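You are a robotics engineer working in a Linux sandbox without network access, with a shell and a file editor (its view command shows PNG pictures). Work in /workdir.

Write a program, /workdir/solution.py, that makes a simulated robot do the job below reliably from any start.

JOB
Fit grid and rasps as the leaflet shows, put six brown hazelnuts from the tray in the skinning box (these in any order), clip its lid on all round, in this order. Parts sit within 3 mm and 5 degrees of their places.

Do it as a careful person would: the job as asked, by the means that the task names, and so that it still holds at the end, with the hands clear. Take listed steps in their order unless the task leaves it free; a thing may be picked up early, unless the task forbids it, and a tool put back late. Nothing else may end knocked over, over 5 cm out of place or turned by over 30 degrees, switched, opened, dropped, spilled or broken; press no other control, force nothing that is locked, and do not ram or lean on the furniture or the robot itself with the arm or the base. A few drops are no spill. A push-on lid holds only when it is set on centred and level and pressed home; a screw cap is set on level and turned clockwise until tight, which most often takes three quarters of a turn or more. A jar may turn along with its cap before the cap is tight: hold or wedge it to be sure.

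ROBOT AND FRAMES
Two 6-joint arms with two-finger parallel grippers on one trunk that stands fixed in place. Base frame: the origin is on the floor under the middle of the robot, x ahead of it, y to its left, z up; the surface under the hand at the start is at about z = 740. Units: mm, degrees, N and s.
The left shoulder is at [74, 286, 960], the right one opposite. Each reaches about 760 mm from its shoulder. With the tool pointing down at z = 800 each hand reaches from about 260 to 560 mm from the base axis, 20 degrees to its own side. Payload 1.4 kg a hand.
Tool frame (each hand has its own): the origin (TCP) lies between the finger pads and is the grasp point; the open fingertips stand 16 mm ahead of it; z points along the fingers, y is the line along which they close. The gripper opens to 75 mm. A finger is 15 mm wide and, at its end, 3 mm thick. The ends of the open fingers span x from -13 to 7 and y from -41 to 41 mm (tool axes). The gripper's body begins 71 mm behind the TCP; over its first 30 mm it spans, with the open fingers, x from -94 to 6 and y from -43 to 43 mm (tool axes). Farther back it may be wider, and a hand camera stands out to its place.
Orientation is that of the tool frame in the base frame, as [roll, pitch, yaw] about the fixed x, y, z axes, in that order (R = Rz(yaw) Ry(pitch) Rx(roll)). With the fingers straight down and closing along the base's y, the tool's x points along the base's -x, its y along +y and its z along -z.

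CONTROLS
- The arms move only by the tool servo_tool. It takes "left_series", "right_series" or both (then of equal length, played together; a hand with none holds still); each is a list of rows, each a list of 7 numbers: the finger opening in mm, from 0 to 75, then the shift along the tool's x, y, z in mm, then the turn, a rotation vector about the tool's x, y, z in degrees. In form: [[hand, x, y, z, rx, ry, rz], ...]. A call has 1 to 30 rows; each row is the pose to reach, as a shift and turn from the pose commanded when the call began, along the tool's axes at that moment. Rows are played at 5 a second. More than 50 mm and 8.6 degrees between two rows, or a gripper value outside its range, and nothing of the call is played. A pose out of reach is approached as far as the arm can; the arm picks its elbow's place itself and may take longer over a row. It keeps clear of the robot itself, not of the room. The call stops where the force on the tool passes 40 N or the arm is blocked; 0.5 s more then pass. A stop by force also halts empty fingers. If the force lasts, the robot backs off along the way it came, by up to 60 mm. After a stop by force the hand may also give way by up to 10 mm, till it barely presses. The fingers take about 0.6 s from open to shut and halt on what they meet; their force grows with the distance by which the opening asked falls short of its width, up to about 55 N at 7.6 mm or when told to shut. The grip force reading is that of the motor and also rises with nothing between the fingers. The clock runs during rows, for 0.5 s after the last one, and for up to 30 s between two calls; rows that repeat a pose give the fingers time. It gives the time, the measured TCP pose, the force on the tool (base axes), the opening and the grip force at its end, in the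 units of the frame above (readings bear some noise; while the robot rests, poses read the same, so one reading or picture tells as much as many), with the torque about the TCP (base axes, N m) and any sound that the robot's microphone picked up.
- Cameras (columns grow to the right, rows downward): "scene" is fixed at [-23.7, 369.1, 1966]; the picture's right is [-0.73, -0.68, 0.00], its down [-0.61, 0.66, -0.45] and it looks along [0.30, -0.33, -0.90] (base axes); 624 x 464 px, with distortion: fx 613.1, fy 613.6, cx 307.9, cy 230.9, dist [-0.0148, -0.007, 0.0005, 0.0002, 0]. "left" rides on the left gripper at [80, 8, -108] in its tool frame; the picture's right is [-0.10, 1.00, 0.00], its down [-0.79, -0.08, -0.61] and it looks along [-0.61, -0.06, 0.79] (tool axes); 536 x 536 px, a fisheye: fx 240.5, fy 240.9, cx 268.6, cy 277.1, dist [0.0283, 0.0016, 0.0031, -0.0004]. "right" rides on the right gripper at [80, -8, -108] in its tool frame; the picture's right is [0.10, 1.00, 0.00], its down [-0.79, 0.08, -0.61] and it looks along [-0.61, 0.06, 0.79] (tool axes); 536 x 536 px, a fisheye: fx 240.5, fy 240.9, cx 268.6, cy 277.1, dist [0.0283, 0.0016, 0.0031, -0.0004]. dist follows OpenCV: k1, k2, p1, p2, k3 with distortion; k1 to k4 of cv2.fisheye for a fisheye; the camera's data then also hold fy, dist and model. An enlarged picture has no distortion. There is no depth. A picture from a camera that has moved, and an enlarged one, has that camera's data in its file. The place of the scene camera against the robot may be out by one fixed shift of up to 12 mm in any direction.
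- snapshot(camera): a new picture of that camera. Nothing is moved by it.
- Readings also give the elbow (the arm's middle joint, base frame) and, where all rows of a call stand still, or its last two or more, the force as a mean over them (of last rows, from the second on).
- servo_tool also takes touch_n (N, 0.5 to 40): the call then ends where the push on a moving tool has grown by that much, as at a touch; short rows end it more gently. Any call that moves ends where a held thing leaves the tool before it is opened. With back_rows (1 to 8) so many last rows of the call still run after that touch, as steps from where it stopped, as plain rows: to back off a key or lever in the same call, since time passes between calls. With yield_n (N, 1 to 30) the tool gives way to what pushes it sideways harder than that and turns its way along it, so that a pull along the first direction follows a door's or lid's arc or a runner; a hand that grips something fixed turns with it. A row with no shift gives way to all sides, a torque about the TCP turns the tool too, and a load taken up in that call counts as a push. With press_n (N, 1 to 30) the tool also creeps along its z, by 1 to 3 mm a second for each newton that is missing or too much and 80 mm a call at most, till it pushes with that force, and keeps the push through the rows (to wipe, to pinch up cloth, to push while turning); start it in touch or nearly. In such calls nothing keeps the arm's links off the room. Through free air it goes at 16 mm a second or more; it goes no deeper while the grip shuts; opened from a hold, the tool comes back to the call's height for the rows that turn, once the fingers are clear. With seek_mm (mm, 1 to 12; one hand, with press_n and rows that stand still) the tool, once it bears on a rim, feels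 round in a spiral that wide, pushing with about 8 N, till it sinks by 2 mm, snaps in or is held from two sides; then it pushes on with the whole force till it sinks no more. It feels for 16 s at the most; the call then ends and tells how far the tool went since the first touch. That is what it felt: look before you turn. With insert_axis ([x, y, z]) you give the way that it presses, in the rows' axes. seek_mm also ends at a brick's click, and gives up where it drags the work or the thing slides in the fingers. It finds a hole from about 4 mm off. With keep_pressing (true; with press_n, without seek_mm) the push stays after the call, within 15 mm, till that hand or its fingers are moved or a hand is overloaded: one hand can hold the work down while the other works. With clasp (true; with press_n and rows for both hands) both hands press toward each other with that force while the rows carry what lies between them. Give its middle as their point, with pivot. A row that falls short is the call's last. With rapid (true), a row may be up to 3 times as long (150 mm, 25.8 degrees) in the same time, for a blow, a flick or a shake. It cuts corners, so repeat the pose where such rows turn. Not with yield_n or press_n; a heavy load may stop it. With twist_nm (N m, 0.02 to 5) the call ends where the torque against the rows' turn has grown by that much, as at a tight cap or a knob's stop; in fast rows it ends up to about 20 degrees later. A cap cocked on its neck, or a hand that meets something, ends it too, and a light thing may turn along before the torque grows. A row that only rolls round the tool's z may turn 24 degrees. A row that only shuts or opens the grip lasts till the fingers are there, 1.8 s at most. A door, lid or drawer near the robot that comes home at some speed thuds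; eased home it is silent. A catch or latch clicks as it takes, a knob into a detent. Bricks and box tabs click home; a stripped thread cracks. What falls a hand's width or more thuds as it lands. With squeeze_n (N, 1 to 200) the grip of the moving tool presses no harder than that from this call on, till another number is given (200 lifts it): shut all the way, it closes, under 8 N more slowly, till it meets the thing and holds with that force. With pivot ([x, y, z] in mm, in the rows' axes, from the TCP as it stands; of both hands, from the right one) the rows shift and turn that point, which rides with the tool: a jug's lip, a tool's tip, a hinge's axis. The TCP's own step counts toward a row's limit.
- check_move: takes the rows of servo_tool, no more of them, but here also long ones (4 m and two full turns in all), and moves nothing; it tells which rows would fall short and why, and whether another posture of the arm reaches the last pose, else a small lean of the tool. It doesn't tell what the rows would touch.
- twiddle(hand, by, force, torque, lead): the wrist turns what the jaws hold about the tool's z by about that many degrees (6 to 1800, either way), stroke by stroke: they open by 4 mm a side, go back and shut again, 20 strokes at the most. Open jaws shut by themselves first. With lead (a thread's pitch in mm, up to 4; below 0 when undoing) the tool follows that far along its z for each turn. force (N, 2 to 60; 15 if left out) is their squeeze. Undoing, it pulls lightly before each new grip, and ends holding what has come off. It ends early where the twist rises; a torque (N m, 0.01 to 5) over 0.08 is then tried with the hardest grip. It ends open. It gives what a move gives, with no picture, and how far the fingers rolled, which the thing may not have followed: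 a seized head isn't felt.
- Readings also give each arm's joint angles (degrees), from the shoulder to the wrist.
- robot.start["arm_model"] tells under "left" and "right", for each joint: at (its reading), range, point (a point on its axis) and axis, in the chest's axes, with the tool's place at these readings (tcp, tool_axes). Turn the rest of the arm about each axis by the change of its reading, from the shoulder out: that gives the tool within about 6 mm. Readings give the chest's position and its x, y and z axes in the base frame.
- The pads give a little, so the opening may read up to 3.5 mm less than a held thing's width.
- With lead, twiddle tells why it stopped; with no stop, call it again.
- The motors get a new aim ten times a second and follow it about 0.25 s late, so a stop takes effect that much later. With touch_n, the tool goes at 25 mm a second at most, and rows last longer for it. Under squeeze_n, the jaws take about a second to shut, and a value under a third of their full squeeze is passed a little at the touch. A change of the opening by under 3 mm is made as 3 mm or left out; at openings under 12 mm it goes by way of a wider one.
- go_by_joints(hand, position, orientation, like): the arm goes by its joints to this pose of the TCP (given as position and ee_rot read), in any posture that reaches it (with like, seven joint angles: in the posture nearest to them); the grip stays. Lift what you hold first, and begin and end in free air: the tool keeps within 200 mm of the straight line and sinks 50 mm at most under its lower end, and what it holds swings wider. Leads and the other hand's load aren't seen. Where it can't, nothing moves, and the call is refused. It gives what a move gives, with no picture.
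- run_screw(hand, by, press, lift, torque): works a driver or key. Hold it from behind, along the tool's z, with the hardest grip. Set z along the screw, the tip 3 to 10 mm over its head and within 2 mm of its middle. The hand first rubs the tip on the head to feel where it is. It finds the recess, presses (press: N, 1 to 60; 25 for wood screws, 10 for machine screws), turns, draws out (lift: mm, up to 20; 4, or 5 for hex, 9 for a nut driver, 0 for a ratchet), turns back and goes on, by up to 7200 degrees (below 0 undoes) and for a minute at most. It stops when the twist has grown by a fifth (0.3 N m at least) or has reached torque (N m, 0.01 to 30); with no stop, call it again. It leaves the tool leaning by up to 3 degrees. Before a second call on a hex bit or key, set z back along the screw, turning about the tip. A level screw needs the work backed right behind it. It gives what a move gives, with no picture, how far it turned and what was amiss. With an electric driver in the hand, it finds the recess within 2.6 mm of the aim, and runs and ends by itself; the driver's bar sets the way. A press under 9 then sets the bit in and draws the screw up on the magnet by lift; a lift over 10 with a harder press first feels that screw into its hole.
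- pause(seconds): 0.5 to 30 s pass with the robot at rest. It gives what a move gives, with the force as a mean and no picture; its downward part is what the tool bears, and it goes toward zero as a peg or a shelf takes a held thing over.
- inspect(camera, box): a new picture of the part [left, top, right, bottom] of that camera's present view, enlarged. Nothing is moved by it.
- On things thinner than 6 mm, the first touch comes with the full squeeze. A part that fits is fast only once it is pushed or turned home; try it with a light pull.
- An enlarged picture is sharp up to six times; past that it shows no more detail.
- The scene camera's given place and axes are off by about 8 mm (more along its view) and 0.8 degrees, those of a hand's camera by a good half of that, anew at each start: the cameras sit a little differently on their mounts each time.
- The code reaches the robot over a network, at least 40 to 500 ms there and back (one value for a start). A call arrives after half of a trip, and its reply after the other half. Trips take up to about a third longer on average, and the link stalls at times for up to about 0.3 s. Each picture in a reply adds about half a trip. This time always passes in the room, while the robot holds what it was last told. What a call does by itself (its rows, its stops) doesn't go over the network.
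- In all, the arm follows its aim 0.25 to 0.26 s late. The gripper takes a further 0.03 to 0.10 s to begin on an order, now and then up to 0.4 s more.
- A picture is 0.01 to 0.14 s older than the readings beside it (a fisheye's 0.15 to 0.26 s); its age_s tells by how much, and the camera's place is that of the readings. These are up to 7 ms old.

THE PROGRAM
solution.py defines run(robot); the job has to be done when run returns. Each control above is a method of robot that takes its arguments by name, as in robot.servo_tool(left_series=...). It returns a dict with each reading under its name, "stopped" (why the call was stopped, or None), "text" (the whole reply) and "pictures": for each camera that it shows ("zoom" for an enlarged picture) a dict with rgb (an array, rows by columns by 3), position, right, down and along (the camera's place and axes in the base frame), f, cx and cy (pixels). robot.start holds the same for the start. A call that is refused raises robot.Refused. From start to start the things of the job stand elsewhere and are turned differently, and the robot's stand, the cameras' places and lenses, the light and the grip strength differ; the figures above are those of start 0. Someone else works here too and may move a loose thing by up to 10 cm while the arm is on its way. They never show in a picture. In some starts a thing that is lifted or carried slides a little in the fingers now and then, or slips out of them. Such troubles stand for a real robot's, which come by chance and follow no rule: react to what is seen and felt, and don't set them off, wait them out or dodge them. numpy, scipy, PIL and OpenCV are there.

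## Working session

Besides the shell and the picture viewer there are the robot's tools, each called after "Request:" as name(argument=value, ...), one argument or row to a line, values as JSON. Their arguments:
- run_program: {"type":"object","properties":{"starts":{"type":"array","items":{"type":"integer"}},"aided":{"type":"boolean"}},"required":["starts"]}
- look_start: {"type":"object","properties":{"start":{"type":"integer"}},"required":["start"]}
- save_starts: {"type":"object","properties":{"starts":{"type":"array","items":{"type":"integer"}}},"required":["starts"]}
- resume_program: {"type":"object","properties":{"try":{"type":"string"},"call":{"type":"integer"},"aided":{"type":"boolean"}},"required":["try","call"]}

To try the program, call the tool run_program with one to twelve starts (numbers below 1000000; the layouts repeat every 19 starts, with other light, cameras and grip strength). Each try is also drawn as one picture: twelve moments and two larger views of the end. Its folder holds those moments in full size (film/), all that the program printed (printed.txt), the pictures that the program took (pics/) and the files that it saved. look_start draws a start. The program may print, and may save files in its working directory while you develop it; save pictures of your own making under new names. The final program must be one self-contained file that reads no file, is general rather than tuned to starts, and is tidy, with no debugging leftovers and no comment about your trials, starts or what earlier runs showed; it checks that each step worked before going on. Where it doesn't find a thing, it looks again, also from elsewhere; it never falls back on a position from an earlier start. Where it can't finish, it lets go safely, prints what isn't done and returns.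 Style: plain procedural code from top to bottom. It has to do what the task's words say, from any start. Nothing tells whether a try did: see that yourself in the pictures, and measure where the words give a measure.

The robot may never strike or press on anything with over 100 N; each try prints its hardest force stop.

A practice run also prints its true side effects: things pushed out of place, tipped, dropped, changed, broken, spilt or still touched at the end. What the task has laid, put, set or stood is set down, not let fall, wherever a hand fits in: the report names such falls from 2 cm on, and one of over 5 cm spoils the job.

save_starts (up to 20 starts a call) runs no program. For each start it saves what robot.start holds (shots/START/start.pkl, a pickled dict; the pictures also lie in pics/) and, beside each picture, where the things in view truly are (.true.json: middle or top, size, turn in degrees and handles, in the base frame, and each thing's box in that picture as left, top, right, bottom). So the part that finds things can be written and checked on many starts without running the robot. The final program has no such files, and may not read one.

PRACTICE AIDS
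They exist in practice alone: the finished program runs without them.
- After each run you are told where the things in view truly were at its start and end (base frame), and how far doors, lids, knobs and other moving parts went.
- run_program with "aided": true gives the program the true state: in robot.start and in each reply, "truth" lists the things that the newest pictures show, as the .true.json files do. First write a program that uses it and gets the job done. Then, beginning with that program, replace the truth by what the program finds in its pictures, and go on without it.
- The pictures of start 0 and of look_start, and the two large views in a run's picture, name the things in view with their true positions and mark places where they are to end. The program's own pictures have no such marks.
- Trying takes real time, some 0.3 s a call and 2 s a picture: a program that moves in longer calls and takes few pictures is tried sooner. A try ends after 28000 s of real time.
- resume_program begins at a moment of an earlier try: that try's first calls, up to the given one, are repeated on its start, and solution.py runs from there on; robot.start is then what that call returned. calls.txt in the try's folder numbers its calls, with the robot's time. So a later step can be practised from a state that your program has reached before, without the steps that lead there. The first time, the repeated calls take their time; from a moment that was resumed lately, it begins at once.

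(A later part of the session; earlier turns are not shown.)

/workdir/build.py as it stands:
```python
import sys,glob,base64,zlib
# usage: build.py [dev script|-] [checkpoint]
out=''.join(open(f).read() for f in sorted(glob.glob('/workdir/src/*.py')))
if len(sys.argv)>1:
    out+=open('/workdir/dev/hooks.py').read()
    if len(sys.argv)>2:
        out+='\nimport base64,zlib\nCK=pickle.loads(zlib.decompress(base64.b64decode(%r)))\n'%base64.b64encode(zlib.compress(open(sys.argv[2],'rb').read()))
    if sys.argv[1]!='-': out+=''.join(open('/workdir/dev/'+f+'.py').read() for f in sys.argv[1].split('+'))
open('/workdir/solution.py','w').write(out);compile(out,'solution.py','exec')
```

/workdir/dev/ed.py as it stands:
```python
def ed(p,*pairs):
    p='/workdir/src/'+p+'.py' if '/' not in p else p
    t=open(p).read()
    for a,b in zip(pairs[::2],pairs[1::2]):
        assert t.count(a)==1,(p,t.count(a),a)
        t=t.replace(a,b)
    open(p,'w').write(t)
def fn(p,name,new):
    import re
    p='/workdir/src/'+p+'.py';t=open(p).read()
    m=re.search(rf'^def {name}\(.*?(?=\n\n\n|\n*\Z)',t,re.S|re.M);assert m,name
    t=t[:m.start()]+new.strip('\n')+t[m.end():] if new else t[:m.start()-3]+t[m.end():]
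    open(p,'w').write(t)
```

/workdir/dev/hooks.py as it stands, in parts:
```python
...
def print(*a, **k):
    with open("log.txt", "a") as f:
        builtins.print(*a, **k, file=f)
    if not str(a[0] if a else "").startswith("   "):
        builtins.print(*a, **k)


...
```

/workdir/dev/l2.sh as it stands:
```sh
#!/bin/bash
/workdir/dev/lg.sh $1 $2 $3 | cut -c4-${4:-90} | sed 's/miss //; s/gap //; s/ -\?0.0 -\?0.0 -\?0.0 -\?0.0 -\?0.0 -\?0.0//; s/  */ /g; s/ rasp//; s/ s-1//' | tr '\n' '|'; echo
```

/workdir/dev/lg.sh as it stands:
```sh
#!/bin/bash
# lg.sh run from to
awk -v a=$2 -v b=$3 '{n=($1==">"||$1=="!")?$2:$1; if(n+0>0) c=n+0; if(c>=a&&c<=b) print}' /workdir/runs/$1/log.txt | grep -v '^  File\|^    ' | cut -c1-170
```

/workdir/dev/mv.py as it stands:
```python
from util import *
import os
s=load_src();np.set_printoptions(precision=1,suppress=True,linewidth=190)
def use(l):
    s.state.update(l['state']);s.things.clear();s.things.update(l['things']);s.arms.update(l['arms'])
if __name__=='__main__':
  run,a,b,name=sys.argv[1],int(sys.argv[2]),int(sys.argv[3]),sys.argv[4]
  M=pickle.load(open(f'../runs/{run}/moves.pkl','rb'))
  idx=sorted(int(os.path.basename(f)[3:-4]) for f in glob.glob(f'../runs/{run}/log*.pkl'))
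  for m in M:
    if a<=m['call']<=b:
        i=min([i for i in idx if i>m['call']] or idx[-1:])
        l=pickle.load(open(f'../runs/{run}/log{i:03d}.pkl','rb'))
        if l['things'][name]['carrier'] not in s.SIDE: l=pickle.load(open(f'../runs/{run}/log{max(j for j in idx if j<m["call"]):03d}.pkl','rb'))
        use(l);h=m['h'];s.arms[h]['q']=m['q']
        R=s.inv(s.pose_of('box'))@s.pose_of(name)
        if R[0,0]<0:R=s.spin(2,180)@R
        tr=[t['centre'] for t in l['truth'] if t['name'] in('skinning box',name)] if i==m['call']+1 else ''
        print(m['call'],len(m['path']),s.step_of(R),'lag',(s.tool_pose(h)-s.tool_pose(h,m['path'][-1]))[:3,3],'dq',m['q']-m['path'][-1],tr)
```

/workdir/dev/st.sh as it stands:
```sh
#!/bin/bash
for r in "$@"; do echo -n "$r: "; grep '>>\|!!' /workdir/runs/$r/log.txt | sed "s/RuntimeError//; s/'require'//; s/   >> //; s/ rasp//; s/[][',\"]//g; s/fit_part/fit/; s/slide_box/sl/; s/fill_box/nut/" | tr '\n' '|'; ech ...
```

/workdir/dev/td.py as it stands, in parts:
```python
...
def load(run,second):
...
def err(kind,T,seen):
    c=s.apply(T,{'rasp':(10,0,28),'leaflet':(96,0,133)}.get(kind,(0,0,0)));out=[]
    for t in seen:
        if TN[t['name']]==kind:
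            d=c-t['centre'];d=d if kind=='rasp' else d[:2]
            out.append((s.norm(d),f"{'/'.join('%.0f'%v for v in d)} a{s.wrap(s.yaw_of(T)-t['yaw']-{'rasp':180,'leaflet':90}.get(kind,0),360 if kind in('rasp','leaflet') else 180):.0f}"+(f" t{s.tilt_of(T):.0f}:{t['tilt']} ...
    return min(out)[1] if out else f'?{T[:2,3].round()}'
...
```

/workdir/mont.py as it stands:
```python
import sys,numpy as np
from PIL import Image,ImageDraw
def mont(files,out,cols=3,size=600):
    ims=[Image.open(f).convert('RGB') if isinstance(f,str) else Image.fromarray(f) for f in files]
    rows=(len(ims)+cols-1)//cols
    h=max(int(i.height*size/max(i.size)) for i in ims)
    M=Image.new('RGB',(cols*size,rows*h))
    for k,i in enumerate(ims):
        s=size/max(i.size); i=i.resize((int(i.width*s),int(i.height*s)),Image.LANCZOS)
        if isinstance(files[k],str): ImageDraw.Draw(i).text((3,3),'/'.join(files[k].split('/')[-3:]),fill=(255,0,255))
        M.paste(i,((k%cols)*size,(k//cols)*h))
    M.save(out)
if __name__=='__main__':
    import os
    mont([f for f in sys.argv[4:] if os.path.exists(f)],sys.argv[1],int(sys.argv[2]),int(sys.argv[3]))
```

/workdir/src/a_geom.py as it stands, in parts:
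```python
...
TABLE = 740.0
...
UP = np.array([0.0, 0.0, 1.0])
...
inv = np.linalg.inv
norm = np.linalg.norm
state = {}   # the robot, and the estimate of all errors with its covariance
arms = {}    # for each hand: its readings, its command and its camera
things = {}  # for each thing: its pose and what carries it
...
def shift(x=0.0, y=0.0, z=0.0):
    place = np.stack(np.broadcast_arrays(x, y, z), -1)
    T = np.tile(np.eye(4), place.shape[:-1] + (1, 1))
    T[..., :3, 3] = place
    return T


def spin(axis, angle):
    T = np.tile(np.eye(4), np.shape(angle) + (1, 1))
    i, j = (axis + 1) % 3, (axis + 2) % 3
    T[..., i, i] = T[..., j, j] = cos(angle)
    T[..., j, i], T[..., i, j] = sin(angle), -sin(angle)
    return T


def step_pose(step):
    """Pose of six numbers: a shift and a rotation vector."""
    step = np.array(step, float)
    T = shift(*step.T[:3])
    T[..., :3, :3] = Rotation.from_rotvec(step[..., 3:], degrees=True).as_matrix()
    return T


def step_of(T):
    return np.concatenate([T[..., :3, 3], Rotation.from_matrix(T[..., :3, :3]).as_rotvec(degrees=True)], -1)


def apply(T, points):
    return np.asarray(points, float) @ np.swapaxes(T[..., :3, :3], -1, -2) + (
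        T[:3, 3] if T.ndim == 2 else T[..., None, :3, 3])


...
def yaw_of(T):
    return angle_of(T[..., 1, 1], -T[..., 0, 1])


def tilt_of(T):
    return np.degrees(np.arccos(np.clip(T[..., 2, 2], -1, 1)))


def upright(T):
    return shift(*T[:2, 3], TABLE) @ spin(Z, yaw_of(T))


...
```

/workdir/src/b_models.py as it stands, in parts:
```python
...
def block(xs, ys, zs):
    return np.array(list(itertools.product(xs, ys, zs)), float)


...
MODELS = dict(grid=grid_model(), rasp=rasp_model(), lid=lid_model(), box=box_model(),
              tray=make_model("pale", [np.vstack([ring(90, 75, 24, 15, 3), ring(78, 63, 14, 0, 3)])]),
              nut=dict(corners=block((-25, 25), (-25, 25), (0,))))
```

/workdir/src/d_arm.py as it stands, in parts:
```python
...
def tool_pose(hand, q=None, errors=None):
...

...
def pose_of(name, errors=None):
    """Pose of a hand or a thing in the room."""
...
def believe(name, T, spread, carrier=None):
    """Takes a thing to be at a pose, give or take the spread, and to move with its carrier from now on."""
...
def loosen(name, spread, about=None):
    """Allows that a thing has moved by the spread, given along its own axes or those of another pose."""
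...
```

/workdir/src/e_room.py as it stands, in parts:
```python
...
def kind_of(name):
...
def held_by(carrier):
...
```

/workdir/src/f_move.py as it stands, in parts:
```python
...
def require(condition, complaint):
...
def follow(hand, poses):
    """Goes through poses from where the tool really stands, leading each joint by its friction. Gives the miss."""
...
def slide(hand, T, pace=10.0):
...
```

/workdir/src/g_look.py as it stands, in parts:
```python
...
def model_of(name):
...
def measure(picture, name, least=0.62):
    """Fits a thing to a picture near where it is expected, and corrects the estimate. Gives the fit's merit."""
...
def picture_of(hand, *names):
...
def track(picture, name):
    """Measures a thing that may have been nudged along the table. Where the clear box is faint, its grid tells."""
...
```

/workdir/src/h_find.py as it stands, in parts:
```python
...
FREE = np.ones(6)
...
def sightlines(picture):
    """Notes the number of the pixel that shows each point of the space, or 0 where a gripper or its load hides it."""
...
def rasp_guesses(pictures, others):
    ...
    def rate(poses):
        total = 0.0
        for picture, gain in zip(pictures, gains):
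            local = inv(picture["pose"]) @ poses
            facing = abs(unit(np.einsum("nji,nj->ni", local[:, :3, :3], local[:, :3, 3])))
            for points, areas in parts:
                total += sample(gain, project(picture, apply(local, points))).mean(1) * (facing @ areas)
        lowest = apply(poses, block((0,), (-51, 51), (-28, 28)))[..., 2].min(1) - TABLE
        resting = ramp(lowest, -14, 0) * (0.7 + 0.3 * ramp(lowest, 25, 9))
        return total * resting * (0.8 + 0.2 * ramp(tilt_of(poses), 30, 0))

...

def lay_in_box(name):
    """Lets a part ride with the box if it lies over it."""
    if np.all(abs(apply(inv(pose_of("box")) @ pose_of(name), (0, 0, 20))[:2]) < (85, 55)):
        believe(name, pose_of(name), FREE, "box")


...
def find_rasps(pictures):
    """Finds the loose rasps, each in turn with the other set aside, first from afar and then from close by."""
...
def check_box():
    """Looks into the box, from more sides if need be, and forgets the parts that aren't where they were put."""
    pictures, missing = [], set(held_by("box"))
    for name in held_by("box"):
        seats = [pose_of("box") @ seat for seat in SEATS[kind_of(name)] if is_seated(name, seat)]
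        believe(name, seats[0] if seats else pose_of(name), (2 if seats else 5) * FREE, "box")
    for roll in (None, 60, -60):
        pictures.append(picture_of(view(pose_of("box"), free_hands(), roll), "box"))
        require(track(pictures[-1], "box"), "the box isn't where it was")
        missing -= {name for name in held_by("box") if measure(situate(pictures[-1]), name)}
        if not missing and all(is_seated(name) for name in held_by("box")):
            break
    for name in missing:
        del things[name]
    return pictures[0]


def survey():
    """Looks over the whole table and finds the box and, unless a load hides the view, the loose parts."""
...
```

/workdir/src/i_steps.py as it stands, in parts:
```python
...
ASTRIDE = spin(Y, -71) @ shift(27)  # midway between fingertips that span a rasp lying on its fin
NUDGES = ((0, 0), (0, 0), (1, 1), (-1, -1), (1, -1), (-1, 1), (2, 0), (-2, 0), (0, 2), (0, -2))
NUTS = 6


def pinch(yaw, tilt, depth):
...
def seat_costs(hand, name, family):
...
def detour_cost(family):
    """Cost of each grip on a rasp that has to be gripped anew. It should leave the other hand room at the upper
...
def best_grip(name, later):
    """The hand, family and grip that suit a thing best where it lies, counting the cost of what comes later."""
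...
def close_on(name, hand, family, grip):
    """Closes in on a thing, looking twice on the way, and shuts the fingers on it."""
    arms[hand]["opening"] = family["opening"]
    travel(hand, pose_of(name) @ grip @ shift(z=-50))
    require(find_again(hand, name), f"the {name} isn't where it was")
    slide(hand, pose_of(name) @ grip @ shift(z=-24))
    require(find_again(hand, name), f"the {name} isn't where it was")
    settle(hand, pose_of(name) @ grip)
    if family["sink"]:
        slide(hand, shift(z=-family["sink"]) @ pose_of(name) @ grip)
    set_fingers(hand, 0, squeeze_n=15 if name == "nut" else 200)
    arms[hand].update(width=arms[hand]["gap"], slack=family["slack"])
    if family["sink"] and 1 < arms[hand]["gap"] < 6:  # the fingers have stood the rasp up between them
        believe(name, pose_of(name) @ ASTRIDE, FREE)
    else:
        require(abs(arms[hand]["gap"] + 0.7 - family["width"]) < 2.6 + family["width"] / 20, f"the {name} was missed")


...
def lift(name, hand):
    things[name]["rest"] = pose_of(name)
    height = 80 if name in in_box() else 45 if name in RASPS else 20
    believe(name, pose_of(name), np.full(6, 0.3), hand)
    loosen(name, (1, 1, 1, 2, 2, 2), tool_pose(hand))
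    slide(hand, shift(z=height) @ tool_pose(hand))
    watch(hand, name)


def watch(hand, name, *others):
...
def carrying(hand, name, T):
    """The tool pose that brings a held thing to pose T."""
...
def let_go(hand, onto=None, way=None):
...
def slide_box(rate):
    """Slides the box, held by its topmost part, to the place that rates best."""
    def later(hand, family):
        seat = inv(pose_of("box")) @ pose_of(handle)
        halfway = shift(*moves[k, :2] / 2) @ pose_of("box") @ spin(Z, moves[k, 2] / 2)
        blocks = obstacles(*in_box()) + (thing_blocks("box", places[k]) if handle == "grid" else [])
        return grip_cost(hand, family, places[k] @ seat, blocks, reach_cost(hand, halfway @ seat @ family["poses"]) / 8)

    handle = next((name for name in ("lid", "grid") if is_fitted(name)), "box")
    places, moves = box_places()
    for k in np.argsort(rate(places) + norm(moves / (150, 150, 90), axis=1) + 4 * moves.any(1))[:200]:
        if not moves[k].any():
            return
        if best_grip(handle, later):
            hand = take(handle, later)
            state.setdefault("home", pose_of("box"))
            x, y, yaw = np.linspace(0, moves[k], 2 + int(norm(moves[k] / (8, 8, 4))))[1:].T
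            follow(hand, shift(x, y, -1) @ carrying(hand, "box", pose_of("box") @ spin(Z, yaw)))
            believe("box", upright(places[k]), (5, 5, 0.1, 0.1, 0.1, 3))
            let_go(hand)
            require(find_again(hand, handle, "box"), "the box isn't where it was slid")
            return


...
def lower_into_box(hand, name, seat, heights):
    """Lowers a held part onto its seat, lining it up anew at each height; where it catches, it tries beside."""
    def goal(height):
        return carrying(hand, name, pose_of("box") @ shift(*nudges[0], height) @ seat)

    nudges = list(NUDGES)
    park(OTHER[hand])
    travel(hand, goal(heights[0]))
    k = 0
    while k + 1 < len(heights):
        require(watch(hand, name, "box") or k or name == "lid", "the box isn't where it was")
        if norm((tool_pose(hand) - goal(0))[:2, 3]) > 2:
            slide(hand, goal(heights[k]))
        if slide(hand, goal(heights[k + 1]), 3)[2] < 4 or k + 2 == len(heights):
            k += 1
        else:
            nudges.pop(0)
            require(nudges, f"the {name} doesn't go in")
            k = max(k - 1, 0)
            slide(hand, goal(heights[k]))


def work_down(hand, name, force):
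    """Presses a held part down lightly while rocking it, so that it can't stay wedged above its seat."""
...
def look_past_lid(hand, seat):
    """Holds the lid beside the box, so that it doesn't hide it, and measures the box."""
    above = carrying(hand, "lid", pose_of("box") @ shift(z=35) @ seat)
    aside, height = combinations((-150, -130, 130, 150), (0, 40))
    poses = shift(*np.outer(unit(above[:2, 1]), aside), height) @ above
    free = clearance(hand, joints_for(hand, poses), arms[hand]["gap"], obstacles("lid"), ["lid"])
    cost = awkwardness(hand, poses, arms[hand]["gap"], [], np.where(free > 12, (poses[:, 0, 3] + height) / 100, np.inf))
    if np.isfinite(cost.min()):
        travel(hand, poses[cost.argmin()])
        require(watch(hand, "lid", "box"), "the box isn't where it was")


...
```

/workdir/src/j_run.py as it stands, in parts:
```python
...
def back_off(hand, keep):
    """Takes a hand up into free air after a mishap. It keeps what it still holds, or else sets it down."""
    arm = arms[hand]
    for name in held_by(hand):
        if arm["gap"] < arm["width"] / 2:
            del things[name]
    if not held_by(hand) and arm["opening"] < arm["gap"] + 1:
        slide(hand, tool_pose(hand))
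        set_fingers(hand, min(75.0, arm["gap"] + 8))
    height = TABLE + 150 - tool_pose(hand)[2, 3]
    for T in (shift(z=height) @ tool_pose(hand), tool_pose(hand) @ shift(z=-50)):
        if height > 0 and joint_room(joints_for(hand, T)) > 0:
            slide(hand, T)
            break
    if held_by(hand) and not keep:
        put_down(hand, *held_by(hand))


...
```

```bash
cd /workdir && rm -f v/*; python3 mont.py v/a.png 3 420 runs/027_start41/o{142,147,149,154,175,206}.jpg; cd dev; python3 - <<'E'
from mv import *
for n in (142,147,149,154,175,202,206):
    l=pickle.load(open(f'../runs/027_start41/log{n:03d}.pkl','rb'));use(l)
    T=s.pose_of('first rasp')
    print(n,'est',s.apply(T,(10,0,28)).round(),round(s.yaw_of(T)),round(s.tilt_of(T)),'in tool',s.step_of(s.inv(s.tool_pose('right'))@T).round(),'tip in rasp',s.apply(s.inv(T)@s.tool_pose('right'),(0,0,16)).round(),[(t['centre'],t['yaw'],t['tilt']) for t in l['truth'] if t['name'] in('rasp plate','skinning box')])
E
```

```text
142 est [ 621. -339.  750.] -61 56 in tool [-22.  28.  70.  91. -54.  25.] tip in rasp [-17. -51.  35.] [([526.0, -34.0, 775.0], -83.0, 0), ([642.0, -200.0, 768.0], 2.0, 0), ([622.0, -336.0, 749.0], 119.0, 56)]
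147 est [ 619. -338.  822.] -61 15 in tool [ 19.  22.  43.  99. -98. -40.] tip in rasp [20. -8. 34.] [([526.0, -34.0, 775.0], -83.0, 0), ([642.0, -200.0, 768.0], 2.0, 0), ([655.0, -344.0, 809.0], 119.0, 18)]
149 est [516.  23. 860.] -83 0 in tool [ 37.  24.  53.  88. -94. -38.] tip in rasp [ 16. -12.  54.] [([526.0, -34.0, 775.0], -83.0, 0), ([642.0, -200.0, 768.0], 2.0, 0), ([543.0, 5.0, 868.0], 89.0, 10)]
154 est [517.  24. 842.] -83 0 in tool [  11.    3.   79.   99. -102.  -37.] tip in rasp [ -1. -35.  53.] [([526.0, -34.0, 775.0], -83.0, 0), ([642.0, -200.0, 768.0], 2.0, 0), ([517.0, 23.0, 842.0], 94.0, 5)]
175 est [518.  29. 824.] -83 1 in tool [  12.    2.   78.   99. -101.  -38.] tip in rasp [ -1. -34.  53.] [([526.0, -33.0, 775.0], -83.0, 0), ([642.0, -200.0, 768.0], 2.0, 0), ([519.0, 29.0, 824.0], 95.0, 4)]
202 est [520.  28. 822.] -83 0 in tool [  12.    2.   77.  100. -102.  -37.] tip in rasp [ -1. -34.  53.] [([526.0, -33.0, 775.0], -83.0, 0), ([642.0, -200.0, 768.0], 2.0, 0), ([520.0, 29.0, 822.0], 95.0, 4)]
206 est [510.  20. 818.] -84 2 in tool [  12.    2.   77.  100. -102.  -37.] tip in rasp [ -1. -33.  53.] [([513.0, -41.0, 789.0], -86.0, 3), ([642.0, -200.0, 768.0], 2.0, 0), ([511.0, 20.0, 816.0], 94.0, 7)]
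```

View /workdir/v/a.png

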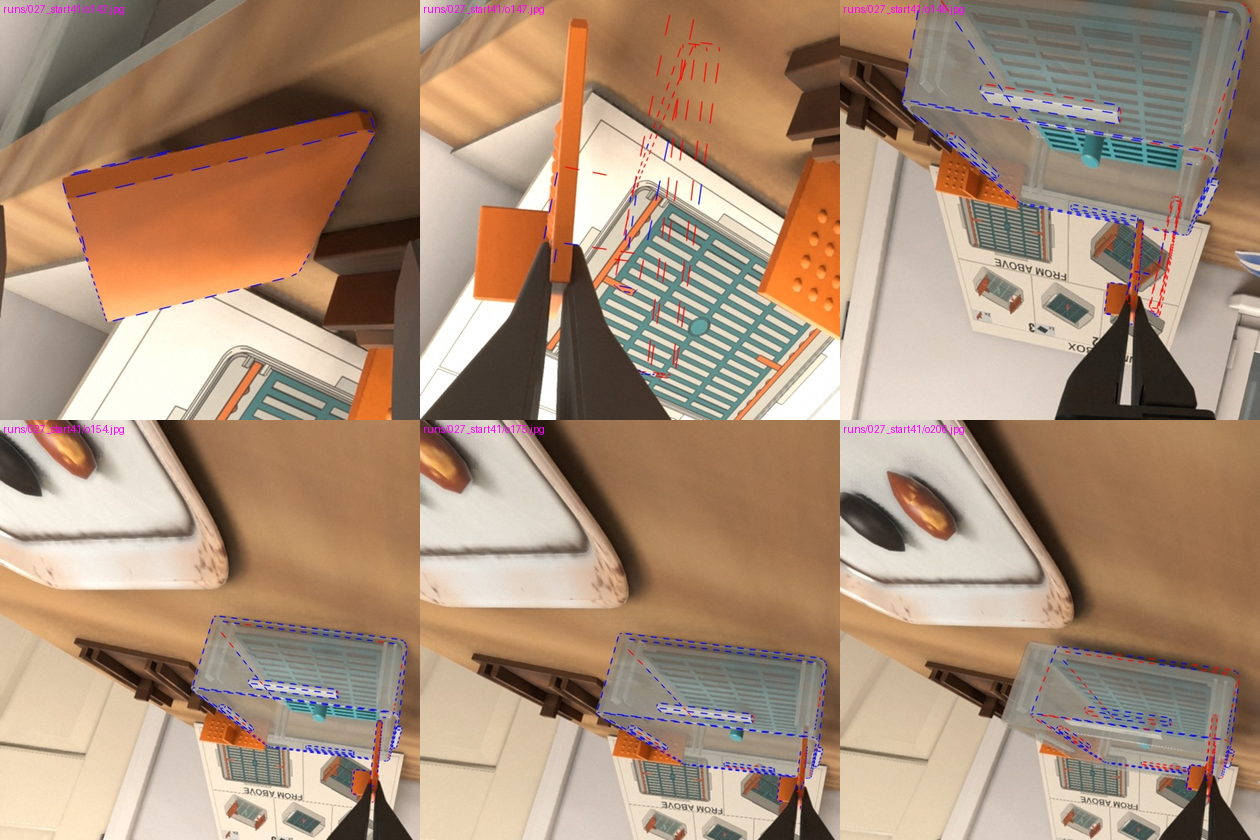

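```bash
cd /workdir/dev; cat mv.py td3.py; python3 - <<'E'
from mv import *
T=s.step_pose([631,-356,772,-119,70,64]); print(s.apply(T,[(22,0,56),(22,0,30),(0,0,0),(0,0,56)]).round())
E
cat ../runs/022_*/log.txt ../runs/027_start{38,44,47,48,53,56}/log.txt | grep "^   > " | grep "\[" | awk '$7<-4.5' | cut -c1-70; ../dev/l2.sh 027_start47 324 337
```

```text
from util import *
import os
s=load_src();np.set_printoptions(precision=1,suppress=True,linewidth=190)
def use(l):
    s.state.update(l['state']);s.things.clear();s.things.update(l['things']);s.arms.update(l['arms'])
if __name__=='__main__':
  run,a,b,name=sys.argv[1],int(sys.argv[2]),int(sys.argv[3]),sys.argv[4]
  M=pickle.load(open(f'../runs/{run}/moves.pkl','rb'))
  idx=sorted(int(os.path.basename(f)[3:-4]) for f in glob.glob(f'../runs/{run}/log*.pkl'))
  for m in M:
    if a<=m['call']<=b:
        i=min([i for i in idx if i>m['call']] or idx[-1:])
        l=pickle.load(open(f'../runs/{run}/log{i:03d}.pkl','rb'))
        if l['things'][name]['carrier'] not in s.SIDE: l=pickle.load(open(f'../runs/{run}/log{max(j for j in idx if j<m["call"]):03d}.pkl','rb'))
        use(l);h=m['h'];s.arms[h]['q']=m['q']
        R=s.inv(s.pose_of('box'))@s.pose_of(name)
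        if R[0,0]<0:R=s.spin(2,180)@R
        tr=[t['centre'] for t in l['truth'] if t['name'] in('skinning box',name)] if i==m['call']+1 else ''
        print(m['call'],len(m['path']),s.step_of(R),'lag',(s.tool_pose(h)-s.tool_pose(h,m['path'][-1]))[:3,3],'dq',m['q']-m['path'][-1],tr)
from td import *
for run in sys.argv[1:]:
    P,seen=load(run,1);t0=time.time()
    for n in s.RASPS:del s.things[n]
    for p in P:
        for n in ('grid','lid','box'): s.remeasure(p,n)
    for p in P:s.sightlines(p)
    for n in (s.RASPS*2)[:3]:
        G=s.rasp_guesses(P,(s.things.keys()&s.RASPS)-{n});s.believe(n,G[0],np.ones(6))
        print(run,' | '.join(err('rasp',T,seen) for T in G[::4]),flush=True)
[[ 614. -326.  723.]
 [ 625. -345.  737.]
 [ 631. -356.  772.]
 [ 608. -315.  741.]]
   > 156 l miss -0.9 0.6 -6.0 gap 3.1 [-179.  -187.    46.2]
   > 323 l miss -0.5 -0.3 -4.6 gap 13.3 [-0.2  0.6 80.4]
324 r lid: ok 0.88/26 s7 0.2 1.5 0.7 -0.1 0.1 -0.2|>> 324 put_box_back|>> 324 slide_box|327 r lid: ok 0.67/20 s6 -0.7 -0.7 0.5 0.1 0.0 -0.1|> 328 r 0.3 -0.5 0.1 38.0|329 r lid: ok 0.85/30 s2 -0.1 -0.0 0.4 0.0 -0.0 -0.1|> 330 r 0.4 -0.1 0.1 38.0|> 332 r -17.8 -2.7 3.9 13.2|> 333 r -1.3 1.0 0.8 13.2|> 335 r -0.7 -0.2 -0.3 33.2|336 r lid: NO 0.14/0|336 r lid: NO 0.12/0|336 r box: NO 0.00/0|336 r box: NO 0.00/0|336 r grid: NO 0.00/0|336 r grid: NO 0.00/0|!! 336 RuntimeError("the box isn't where it was slid") ['slide_box', 'require']|!! 336 RuntimeError("the box isn't where it was slid") ['put_box_back', 'slide_box', 'r|back: the box isn't where it was slid|> 337 l 0.3 -0.3 -0.1 52.5|
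```

```bash
cd /workdir/dev; ./st.sh 020_start3 021_start3 018_start3; grep -h -A3 "gap 6[67]" ../runs/02[01]_start3/log.txt ../runs/018_start{3,11,18}/log.txt ../runs/022_start30/log.txt ../runs/027_start56/log.txt | grep -v "gap 6[67]" | grep -E "gap|!!" | cut -c1-100; cat ../runs/027_start{38,44,47,48,53,56}/log.txt | grep -A1 "^   > .*gap [23]\.. \[" | grep -E "rasp: " | awk '{print $6}' | tr '\n' ' '
```

```text
020_start3: 
021_start3: 
018_start3: 6 survey|20 calibrate|43 survey|66 fit grid|66 sl|95 fit first|95 sl|134 fit second|134 sl|   !! 145 (no hand can get at the second) fit fetch take |150 survey|172 fit second|172 sl|   !! 193 (the second was missed) fit fetch take close_on |198 survey|222 fit second|222 sl|231 hand_over right second|231 put_down right second|241 sl|   !! 286 (the second isnt seated) fit |290 survey|308 nut|325 nut|341 nut|358 nut|374 nut|391 nut|407 nut|411 fit_lid|411 sl|502 clip_lid|531 sl|554 put_box_back|554 sl|568 sl|
   !! 193 RuntimeError('the second rasp was missed') ['fit_part', 'fetch', 'take', 'close_on', 'requ
   > 194 l miss 0.4 0.1 -0.2 gap 74.8
1.00/65 1.00/65 1.00/65 1.00/61 1.00/45 1.00/35 1.00/65 1.00/65 1.00/65 1.00/61 1.00/43 1.00/36 1.00/65 1.00/65 1.00/65 1.00/61 1.00/43 1.00/35 0.95/46 1.00/28 1.00/28 1.00/26 1.00/24 0.96/21 1.00/67 1.00/67 1.00/66 1.00/62 1.00/44 1.00/36 1.00/60 1.00/33 0.98/46 1.00/45 0.97/29 1.00/22 1.00/65 1.00/65 1.00/65 1.00/61 1.00/43 1.00/35 1.00/56 1.00/30 1.00/30 1.00/27 1.00/26 1.00/32 1.00/37 1.00/34 1.00/34 1.00/33 1.00/28 1.00/17 1.00/60 1.00/44 1.00/35 1.00/34 1.00/28 1.00/18 1.00/63 1.00/29 0.97/29 1.00/27 1.00/19 0.75/6 1.00/37 1.00/35 0.97/30 1.00/34 1.00/26 1.00/17 
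```

```bash
cd /workdir/dev; ./l2.sh 018_start3 184 232 70 | cut -c1-700; ls ../runs/021_start3 ../runs/020_start3 | tr '\n' ' '; python3 - <<'E'
from mv import *
for f in sorted(glob.glob('../runs/018_start3/log*.pkl')):
    l=pickle.load(open(f,'rb'))
    if 186<l['calls']<233: print(l['calls'],[(t['centre'],t['yaw'],t['tilt']) for t in l['truth'] if t['name'] in('rasp plate',) and t['centre'][1]<-250],end=';')
E
```

```text
> 184 r 0.7 -0.0 -2.0 23.5|185 r grid: ok 1.00/197 s1 1.6 0.8 -0.0 0.1 -0.1 2.4|185 r box: ok 0.94/184 s3 1.0 -0.3 -0.1 -0.1 0.0 -0.0|187 r second: ok 1.00/37 s2 0.2 1.3 1.3 -0.1 -0.6 0.1|> 188 r 0.4 0.6 -0.5 67.1|189 r second: ok 1.00/47 s2 -1.1 0.5 -1.0 -0.2 0.1 0.2|> 190 r -0.6 1.3 0.8 67.1|> 191 r -0.3 -0.2 0.5 67.1|> 192 r 0.7 0.1 6.8 67.1|!! 193 RuntimeError('the second was missed') ['fit_part', 'fet|back: the second was missed|> 194 l 0.4 0.1 -0.2 74.8|> 196 r 1.2 0.8 2.6 2.6|> 198 r -1.0 0.1 -2.6 10.6|>> 198 survey|212 l box: ok 0.89/196 s1 -0.5 -0.9 -0.5 0.1 -0.0 0.1|212 r box: ok 0.96/232 s1 0.8 0.2 0.1 -0.0 -0.0 -0.0|212 l box: ok 0.90/108 s0 -0.2 -0.2 -0.0 0.0 -0.0 -0.0|212 l box
../runs/020_start3: calls.txt film film.png log.txt log330.pkl log331.pkl log333.pkl log334.pkl log336.pkl log337.pkl log339.pkl log341.pkl log343.pkl moves.pkl o330.jpg o331.jpg o333.jpg o334.jpg o336.jpg o337.jpg o339.jpg o341.jpg o343.jpg pics printed.txt solution.py  ../runs/021_start3: calls.txt film film.png log.txt log330.pkl log331.pkl log333.pkl log334.pkl log336.pkl log337.pkl log339.pkl log341.pkl log343.pkl log345.pkl log347.pkl moves.pkl o330.jpg o331.jpg o333.jpg o334.jpg o336.jpg o337.jpg o339.jpg o341.jpg o343.jpg o345.jpg o347.jpg pics printed.txt solution.py 187 [([622.0, -336.0, 749.0], 119.0, 56)];189 [([622.0, -336.0, 749.0], 119.0, 56)];201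 [([658.0, -340.0, 752.0], 54.0, 90)];203 [([658.0, -340.0, 752.0], 54.0, 90)];205 [([658.0, -340.0, 752.0], 54.0, 90)];208 [([658.0, -340.0, 752.0], 54.0, 90)];210 [([658.0, -340.0, 752.0], 54.0, 90)];212 [([658.0, -340.0, 752.0], 54.0, 90)];216 [([658.0, -340.0, 752.0], 54.0, 90)];220 [([658.0, -340.0, 752.0], 54.0, 90)];222 [([658.0, -340.0, 752.0], 54.0, 90)];224 [([658.0, -340.0, 752.0], 54.0, 90)];226 [([658.0, -340.0, 752.0], 54.0, 90)];231 [([656.0, -341.0, 792.0], -175.0, 90)];
```

```bash
cd /workdir/dev; python3 - <<'E'
from ed import *
ed('i_steps','''    if family["sink"] and 1 < arms[hand]["gap"] < 6:  # the fingers have stood the rasp up between them
        believe(name, pose_of(name) @ ASTRIDE, FREE)
''','''    if family["sink"] and 1 < arms[hand]["gap"] < 6:  # the fingers have stood the rasp up and hold its upper edge
        believe(name, tool_pose(hand) @ inv(grip) @ ASTRIDE @ shift(z=-40), FREE)
''',
'''        if slide(hand, goal(heights[k + 1]), 3)[2] < 4 or k + 2 == len(heights):''',
'''        short = slide(hand, goal(heights[k + 1]), 3)[2]
        if short < max(4, heights[k] - heights[k + 1] - 12) or k + 2 == len(heights):''',
'''            follow(hand, shift(x, y, -1) @ carrying(hand, "box", pose_of("box") @ spin(Z, yaw)))
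            believe("box", upright(places[k]), (5, 5, 0.1, 0.1, 0.1, 3))''',
'''            miss = follow(hand, shift(x, y, -1) @ carrying(hand, "box", pose_of("box") @ spin(Z, yaw)))
            believe("box", upright(shift(*miss) @ places[k]), (5, 5, 0.1, 0.1, 0.1, 3))''')
fn('i_steps','watch','''def is_held(picture, name, spread):
    """Measures a held thing that may have slid between the pads by the spread."""
    loosen(name, spread * np.array([1, 0.3, 1, 0.5, 2, 0.5]), tool_pose(picture["hand"]) @ shift(z=8))
    return measure(picture, name)


def find_in_fingers(hand, name):
    """Measures a thing that has slid in the fingers, in close-ups of its own, till its pose stays the same."""
    for _ in range(4):
        before, picture = pose_of(name), picture_of(hand, name)
        believe(name, before, 0.3 * FREE, hand)
        require(any(is_held(picture, name, spread) for spread in (3, 7, 12)), f"the {name} isn't seen in the fingers")
        if norm(step_of(inv(before) @ pose_of(name))) < 2:
            return


def watch(hand, name, *others):
    """Measures how a thing sits in the fingers, and other things in the same picture."""
    require(arms[hand]["gap"] > arms[hand]["width"] / 2, f"the {name} has slipped out")
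    picture = picture_of(hand, name, *others)
    if not is_held(picture, name, 0.3):
        find_in_fingers(hand, name)
    return all([track(picture, other) for other in others])
''')
ed('h_find','''        lowest = apply(poses, block((0,), (-51, 51), (-28, 28)))[..., 2].min(1) - TABLE''',
'''        lowest = apply(poses, MODELS["rasp"]["corners"] - 28 * UP)[..., 2].min(1) - TABLE + 1''')
E
python3 - <<'E'
from mv import *
L=lambda n:pickle.load(open(f'../runs/027_start41/log{n:03d}.pkl','rb'))
l=L(142);use(l)
ch=s.best_grip('first rasp',lambda h,f:np.minimum(s.seat_costs(h,'first rasp',f).min(0),s.detour_cost(f)))
grip=ch[2]
l=L(147);use(l)
p=dict(l['pic'],float=l['pic']['rgb'].astype(np.float32))
n='first rasp'
for dz in (-40,-20,0):
  use(L(147))
  s.believe(n,s.tool_pose('right')@s.inv(grip)@s.ASTRIDE@s.shift(z=dz),.3*s.FREE,'right')
  s.loosen(n,(1,1,1,2,2,2),s.tool_pose('right'))
  print(s.step_of(s.inv(s.tool_pose('right'))@s.pose_of(n)),s.is_held(p,n,.3))
  for i in range(3):
    s.believe(n,s.pose_of(n),.3*s.FREE,'right')
    for sp in (3,7,12):
        m=s.is_held(p,n,sp)
        if m:break
    R=s.inv(s.tool_pose('right'))@s.pose_of(n)
    T=s.tool_pose('right',L(154)['arms']['right']['q'])@R
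    print(' ',sp,m,s.step_of(R),round(s.yaw_of(T)+180,1),round(s.tilt_of(T),1))
E
```

```text
[   4.9    0.    76.7  104.1 -104.1  -37.9] 38.3960798816568
  3 40.89940828402368 [  13.6    0.7   76.2   99.3 -100.6  -42.3] 94.9 3.8
  3 42.86694101508917 [  13.6    0.7   76.1   99.3 -100.6  -42.4] 94.9 3.8
  3 40.89940828402368 [  13.6    0.7   76.2   99.3 -100.6  -42.3] 94.9 3.8
[  -7.9   -0.    61.4  104.1 -104.1  -37.9] 5.810247933884297
  3 23.188209843158464 [  7.7  -0.5  70.   96.8 -96.5 -47.5] 93.3 8.5
  3 29.403476331360945 [  3.3  -0.5  71.9 100.  -99.4 -44.1] 93.5 4.7
  3 38.07257584770969 [ 15.4  -0.1  74.7  93.8 -93.1 -49.9] 93.2 12.5
[ -20.8   -0.    46.   104.1 -104.1  -37.9] 7.601108033240996
  3 7.601108033240996 [ -17.6    0.7   48.   103.  -105.6  -39.5] 95.3 5.9
  3 10.240000000000002 [ -17.2    0.8   48.3  102.7 -105.4  -39.4] 95.4 5.6
  3 8.4375 [ -15.3    0.8   49.6  102.9 -105.7  -39.2] 95.4 5.9
```

```bash
cd /workdir/dev; python3 - <<'E'
import glob,re,numpy as np
S={}
for f in glob.glob('../runs/02[27]_*/log.txt')+glob.glob('../runs/018_*/log.txt'):
    held=False
    for l in open(f):
        if l.startswith('   > '): held='[' in l
        if l.startswith('   >>') : cur=l; held=False if 'slide' not in l else held
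        m=re.match(r'   (\d+) [lr] (?:\w+ )?(rasp|grid|lid): (ok|NO) ([\d.]+)/(\d+) s(-?\d+) (.*)',l)
        if m and held:
            S.setdefault(m[2],[]).append(float(m[4]))
            d=np.array(m[7].split(),float)
            if abs(d).max()>3.5 and '41' not in f: print(f[8:19],l.strip())
for k,v in S.items(): print(k,len(v),np.percentile(v,[2,5,10,25,50]))
E
```

```text
027_start56 321 l lid: ok 1.00/41 s2 -1.0 0.2 -4.5 0.2 1.9 -0.2
018_start3/ 463 l lid: ok 0.99/50 s4 0.2 0.2 -5.7 0.2 -0.4 0.1
018_start14 285 l lid: ok 0.96/31 s20 -1.3 0.8 -4.5 -0.1 1.4 0.3
grid 284 [0.   0.   0.   0.84 0.94]
rasp 330 [0.4016 0.779  0.92   0.98   1.    ]
lid 134 [0.93 0.96 0.97 0.99 1.  ]
```

```bash
cd /workdir/dev; cat > ts.py <<'E'
from mv import *
import time,copy
rnd=np.random.default_rng(0);R={}
files=[f for r in sys.argv[1:] for f in sorted(glob.glob(f'../runs/{r}/log*.pkl'))]
for f in files[::2]:
    l=pickle.load(open(f,'rb'));h=l['pic']['hand']
    n=[n for n,t in l['things'].items() if t['carrier']==h and n!='nut']
    if not n: continue
    n=n[0];p=dict(l['pic'],float=l['pic']['rgb'].astype(np.float32))
    s.picture_of=lambda *a:p
    use(copy.deepcopy(l))
    try:s.watch(h,n)
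    except RuntimeError: print('base fail',f);continue
    ref=s.pose_of(n);c=s.model_of(n)['corners']
    for size in (0,.5,1,2):
        use(copy.deepcopy(l))
        pads=s.tool_pose(h)@s.shift(z=8);d=rnd.uniform(-1,1,3)*size*(6,6,10)
        s.things[n]['T']=s.inv(s.tool_pose(h))@pads@s.shift(d[0],0,d[1])@s.spin(1,d[2])@s.inv(pads)@s.tool_pose(h)@s.things[n]['T']
        t0=time.time();b=s.pose_of(n)
        try:s.watch(h,n);e=s.norm(s.apply(s.pose_of(n),c)-s.apply(ref if size else b,c),axis=1).max()
        except RuntimeError:e=99
        R.setdefault((s.kind_of(n),size),[]).append((e,time.time()-t0))
for k in sorted(R):
    v=np.array(R[k]);print(k,len(v),'med %.1f'%np.median(v[:,0]),'>2:',(v[:,0]>2).sum(),'>5:',(v[:,0]>5).sum(),'fail',(v[:,0]==99).sum(),'t %.1f'%v[:,1].mean())
E
python3 ts.py 027_start38 027_start53 027_start56 027_start48
```

```text
('grid', 0) 15 med 0.1 >2: 1 >5: 0 fail 0 t 0.1
('grid', 0.5) 15 med 0.4 >2: 3 >5: 0 fail 0 t 0.2
('grid', 1) 15 med 0.4 >2: 5 >5: 3 fail 0 t 0.2
('grid', 2) 15 med 0.1 >2: 2 >5: 1 fail 0 t 0.4
('lid', 0) 12 med 0.1 >2: 0 >5: 0 fail 0 t 0.0
('lid', 0.5) 12 med 1.0 >2: 0 >5: 0 fail 0 t 0.1
('lid', 1) 12 med 0.2 >2: 1 >5: 1 fail 0 t 0.2
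('lid', 2) 12 med 0.1 >2: 0 >5: 0 fail 0 t 0.2
('rasp', 0) 29 med 0.2 >2: 1 >5: 0 fail 0 t 0.0
('rasp', 0.5) 29 med 1.7 >2: 10 >5: 4 fail 0 t 0.1
('rasp', 1) 29 med 1.6 >2: 13 >5: 13 fail 0 t 0.1
('rasp', 2) 29 med 1.1 >2: 12 >5: 12 fail 0 t 0.1
```

```bash
cd /workdir/dev; python3 - <<'E'
from ed import *
fn('i_steps','is_held','')
fn('i_steps','find_in_fingers','''def slippage(picture, name):
    """Measures a held thing, trying how far it may have slid between the pads. Gives how far it has."""
    before, errors, cover, results = pose_of(name), state["errors"], state["cover"], []
    for spread, weight in ((0.3, 1.0), (2, 0.95), (5, 0.9), (12, 0.85)):
        state.update(errors=errors.copy(), cover=cover.copy())
        loosen(name, spread * np.array([1, 0.3, 1, 0.5, 2, 0.5]), tool_pose(picture["hand"]) @ shift(z=8))
        results.append((weight * measure(picture, name), dict(errors=state["errors"], cover=state["cover"])))
    merit, estimate = max(results, key=lambda result: result[0])
    state.update(estimate)
    require(merit, f"the {name} isn't seen in the fingers")
    return norm(step_of(inv(before) @ pose_of(name)))
''')
fn('i_steps','watch','''def watch(hand, name, *others):
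    """Measures how a thing sits in the fingers, in close-ups of its own if it has slid, and other things with it."""
    require(arms[hand]["gap"] > arms[hand]["width"] / 2, f"the {name} has slipped out")
    pictures = [picture_of(hand, name, *others)]
    while slippage(pictures[-1], name) > 2 and len(pictures) < 4:
        believe(name, pose_of(name), FREE, hand)
        pictures.append(picture_of(hand, name))
    return all([track(pictures[0], other) for other in others])
''')
E
python3 ts.py 027_start38 027_start53 027_start56 027_start48
```

```text
('grid', 0) 15 med 0.1 >2: 1 >5: 0 fail 0 t 0.6
('grid', 0.5) 15 med 0.1 >2: 0 >5: 0 fail 0 t 1.1
('grid', 1) 15 med 0.1 >2: 0 >5: 0 fail 0 t 1.1
('grid', 2) 15 med 0.1 >2: 3 >5: 3 fail 0 t 1.1
('lid', 0) 12 med 0.1 >2: 0 >5: 0 fail 0 t 0.3
('lid', 0.5) 12 med 0.2 >2: 0 >5: 0 fail 0 t 0.6
('lid', 1) 12 med 0.1 >2: 0 >5: 0 fail 0 t 0.6
('lid', 2) 12 med 0.1 >2: 0 >5: 0 fail 0 t 0.6
('rasp', 0) 29 med 0.2 >2: 1 >5: 0 fail 0 t 0.3
('rasp', 0.5) 29 med 0.9 >2: 8 >5: 2 fail 0 t 0.4
('rasp', 1) 29 med 0.4 >2: 6 >5: 3 fail 0 t 0.5
('rasp', 2) 29 med 0.7 >2: 6 >5: 2 fail 0 t 0.6
```

```bash
cd /workdir/dev; sed -i 's/^        R.setdefault/        if e>2 and (n!="grid" or size==0):print(f[-18:-4],size,d.round(),"e %.0f f%.0f z%.0f m%.0f"%(e,p["f"],(s.inv(s.pose_of("box"))@ref)[2,3],s.measure(p,n)),"ref m%.0f"%m0)\n        R.setdefault/; s/^    ref=s.pose_of(n);/    m0=s.measure(p,n);ref=s.pose_of(n);/' ts.py; python3 ts.py 027_start38 027_start53 027_start56 027_start48 | grep -v "^(" | cut -c6-
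```

```text
53/log126 0.5 [ 2.  2. -4.] e 4 f395 z80 m30 ref m34
53/log126 2 [  3.  -0. -13.] e 3 f395 z80 m36 ref m34
53/log130 0.5 [-0.  0.  3.] e 3 f371 z63 m29 ref m33
53/log130 1 [-5.  1. -6.] e 3 f371 z63 m30 ref m33
53/log130 2 [ 7. -0. 20.] e 16 f371 z63 m26 ref m33
53/log134 0.5 [-0.  2.  1.] e 2 f370 z30 m16 ref m17
53/log134 1 [ 2.  5. -9.] e 10 f370 z30 m14 ref m17
56/log088 0 [-0.  0.  0.] e 3 f240 z22 m40 ref m40
56/log135 0.5 [-1. -2.  4.] e 5 f384 z92 m26 ref m27
56/log141 0.5 [1. 3. 1.] e 4 f358 z73 m37 ref m29
56/log141 1 [6. 4. 6.] e 5 f358 z73 m36 ref m29
56/log141 2 [ 9.  3. -6.] e 2 f358 z73 m28 ref m29
56/log145 1 [ 2.  3. -8.] e 7 f344 z53 m23 ref m21
56/log145 2 [ 3. -2.  5.] e 2 f344 z53 m25 ref m21
56/log176 0.5 [ 2.  2. -5.] e 5 f367 z50 m25 ref m26
56/log176 1 [-4.  2.  6.] e 8 f367 z50 m25 ref m26
56/log176 2 [  3.  -7. -15.] e 30 f367 z50 m25 ref m26
48/log123 1 [ -5.   2. -10.] e 4 f458 z25 m35 ref m35
48/log123 2 [-8. -2. -5.] e 4 f458 z25 m35 ref m35
48/log157 0 [-0. -0.  0.] e 4 f255 z90 m44 ref m44
48/log162 0.5 [-1.  2.  3.] e 2 f240 z73 m33 ref m30
48/log166 0.5 [ 2. -2. -3.] e 3 f240 z52 m30 ref m24
```

```bash
cd /workdir/dev; python3 - <<'E'
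from ed import *
fn('i_steps','watch','''def watch(hand, name):
    """Measures how a thing sits in the fingers, and again if it has slid."""
    require(arms[hand]["gap"] > arms[hand]["width"] / 2, f"the {name} has slipped out")
    for _ in range(3):
        if slippage(picture_of(hand, name), name) < 2:
            return
        believe(name, pose_of(name), FREE, hand)
''')
ed('i_steps','''        require(watch(hand, name, "box") or k or name == "lid", "the box isn't where it was")
''','''        watch(hand, name)
        require(track(picture_of(hand, "box"), "box") or k or name == "lid", "the box isn't where it was")
''','''        require(watch(hand, "lid", "box"), "the box isn't where it was")
''','''        watch(hand, "lid")
        require(track(picture_of(hand, "box"), "box"), "the box isn't where it was")
''')
E
sed 's/files\[::2\]/files/; s/^    n=n\[0\];/    if "rasp" not in n[0] or l["pic"]["f"]<560: continue\n    n=n[0];/' ts.py > ts2.py; python3 ts2.py 027_start{38,53,56,48,44,47} 022_start{20,21,24,26,27,30,33} | cut -c6-
```

```text
56/log165 2 [ 9. -7.  5.] e 3 f653 z53 m36 ref m37
24/log113 0.5 [ 2. -0. -3.] e 2 f621 z51 m44 ref m44
24/log145 2 [-10.   8. -17.] e 8 f678 z44 m41 ref m49
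30/log239 2 [-5. -6. 15.] e 10 f630 z51 m36 ref m51
p', 0) 16 med 1.0 >2: 0 >5: 0 fail 0 t 0.3
p', 0.5) 16 med 0.2 >2: 1 >5: 0 fail 0 t 0.6
p', 1) 16 med 0.4 >2: 0 >5: 0 fail 0 t 0.7
p', 2) 16 med 0.4 >2: 3 >5: 2 fail 0 t 0.7
```

```bash
cd /workdir/dev; python3 - <<'E'
from ed import *
ed('i_steps','''            k = max(k - 1, 0)
            slide(hand, goal(heights[k]))
''','''            k = max(k - 1, 0)
            if slide(hand, goal(heights[k]))[2] < -BOX_SAG:  # it is wedged, and can only go on down
                slide(hand, goal(0), 3)
                return
''','''NUTS = 6
''','''NUTS = 6
BOX_SAG = 8.0  # how far an arm gives way, at least, under the weight of the box
''')
fn('h_find','lay_in_box','''def is_inside(name):
    return np.all(abs(apply(inv(pose_of("box")) @ pose_of(name), (0, 0, 20))) < (85, 55, 88))


def lay_in_box(name):
    """Lets a part ride with the box if it lies over it."""
    if np.all(abs(apply(inv(pose_of("box")) @ pose_of(name), (0, 0, 20))[:2]) < (85, 55)):
        believe(name, pose_of(name), FREE, "box")
''')
ed('j_run','''            del things[name]
    if not held_by''','''            del things[name]
        elif is_inside(name) and slide(hand, shift(z=15) @ start)[2] < -BOX_SAG:
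            slide(hand, start)
            let_go(hand, "box")
    if not held_by''','''    arm = arms[hand]
    for name in held_by(hand):''','''    arm, start = arms[hand], tool_pose(hand)
    for name in held_by(hand):''')
E
cd ..; python3 build.py; cd dev; python3 td3.py 027_start41 027_start56 022_start30 018_start3 018_start11 027_start48 027_start44; python3 fake.py 3 2>&1 | tail -5
```

```text
027_start41 -23/39/19 a175 t1:56
027_start41 -4/-1/0 a-1 t1:0
027_start41 -23/38/18 a174 t0:56
027_start56 16/-50/-8 a47 t2:0
027_start56 -35/7/10 a125 t102:0
027_start56 17/-52/-8 a49 t1:0
3 gr:rw13t30 gr:rw13t30 -> 514 -33 98 fi:rw55t42 fi:lw4t48 OVER [385.  22. 913.] ang 63.0 gr:rw13t30 -> 534 -73 128 se:rw4t46 nu:rw16t0 nu:rw16t0 gr:rw13t30 -> 514 -33 128 li:lw14t30 | 161Traceback (most recent call last):
  File "/workdir/dev/td3.py", line 3, in <module>
    P,seen=load(run,1);t0=time.time()
           ~~~~^^^^^^^
  File "/workdir/dev/td.py", line 12, in load
    use(L[-1])
        ~^^^^
IndexError: list index out of range
```

```bash
cd /workdir/dev; cat > td7.py <<'E'
from td import *
import re
for run in sys.argv[1:]:
    marks=[(int(m[1]),m[2]) for m in re.finditer(r'>> (\d+) (\w+)',open(f'../runs/{run}/log.txt').read())]
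    k=[i for i,m in enumerate(marks) if m[1]=='survey'][1];a,b=marks[k][0],marks[k+1][0]
    _,seen=load(run,0)
    L=[pickle.load(open(f,'rb')) for f in sorted(glob.glob(f'../runs/{run}/log*.pkl')) if a<int(f[-7:-4])<=b]
    use(L[-1]);t0=time.time()
    P=[s.sightlines(dict(l['pic'],float=l['pic']['rgb'].astype(np.float32))) for l in L]
    more=P[6:];s.view=lambda *a:0;s.take_picture=lambda h:more.pop(0)
    try:s.find_rasps(P[:6])
    except RuntimeError as e:print(e)
    print(run,len(P),'%.0fs'%(time.time()-t0),' | '.join(err('rasp',s.pose_of(n),seen) for n in s.RASPS),flush=True)
E
(python3 td7.py 027_start41 027_start56 022_start30 018_start3 018_start11 > /tmp/a &  python3 td7.py 018_start18 027_start48 027_start44 016_start3 016_start11 > /tmp/b; wait); cat /tmp/a /tmp/b
```

```text
027_start41 10 16s -1/-4/1 a-0 t56:56 | -1/-3/1 a-0 t0:0
027_start56 10 14s 4/-10/1 a-15 t89:90 | 4/-7/1 a-1 t1:0
022_start30 6 6s 1/4/-3 a-2 t3:0 | -10/-11/-8 a38 t58:94
018_start3 10 13s -4/-3/1 a-0 t56:56 | -4/-3/1 a-0 t0:0
018_start11 10 10s 5/3/-1 a-145 t94:94 | 4/2/1 a0 t0:0
018_start18 10 14s 3/-6/0 a-15 t90:90 | 4/-4/1 a-1 t0:0
027_start48 10 16s -1/8/0 a0 t0:0 | 0/8/0 a1 t0:0
027_start44 10 14s 13/-3/-0 a-0 t1:0 | 12/-4/0 a-0 t1:0Traceback (most recent call last):
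  File "/workdir/dev/td7.py", line 5, in <module>
    k=[i for i,m in enumerate(marks) if m[1]=='survey'][1];a,b=marks[k][0],marks[k+1][0]
      ~~~~~~~~~~~~~~~~~~~~~~~~~~~~~~~~~~~~~~~~~~~~~~~~~^^^
IndexError: list index out of range
```

```bash
cd /workdir && python3 build.py u
```

```text
(no output)
```

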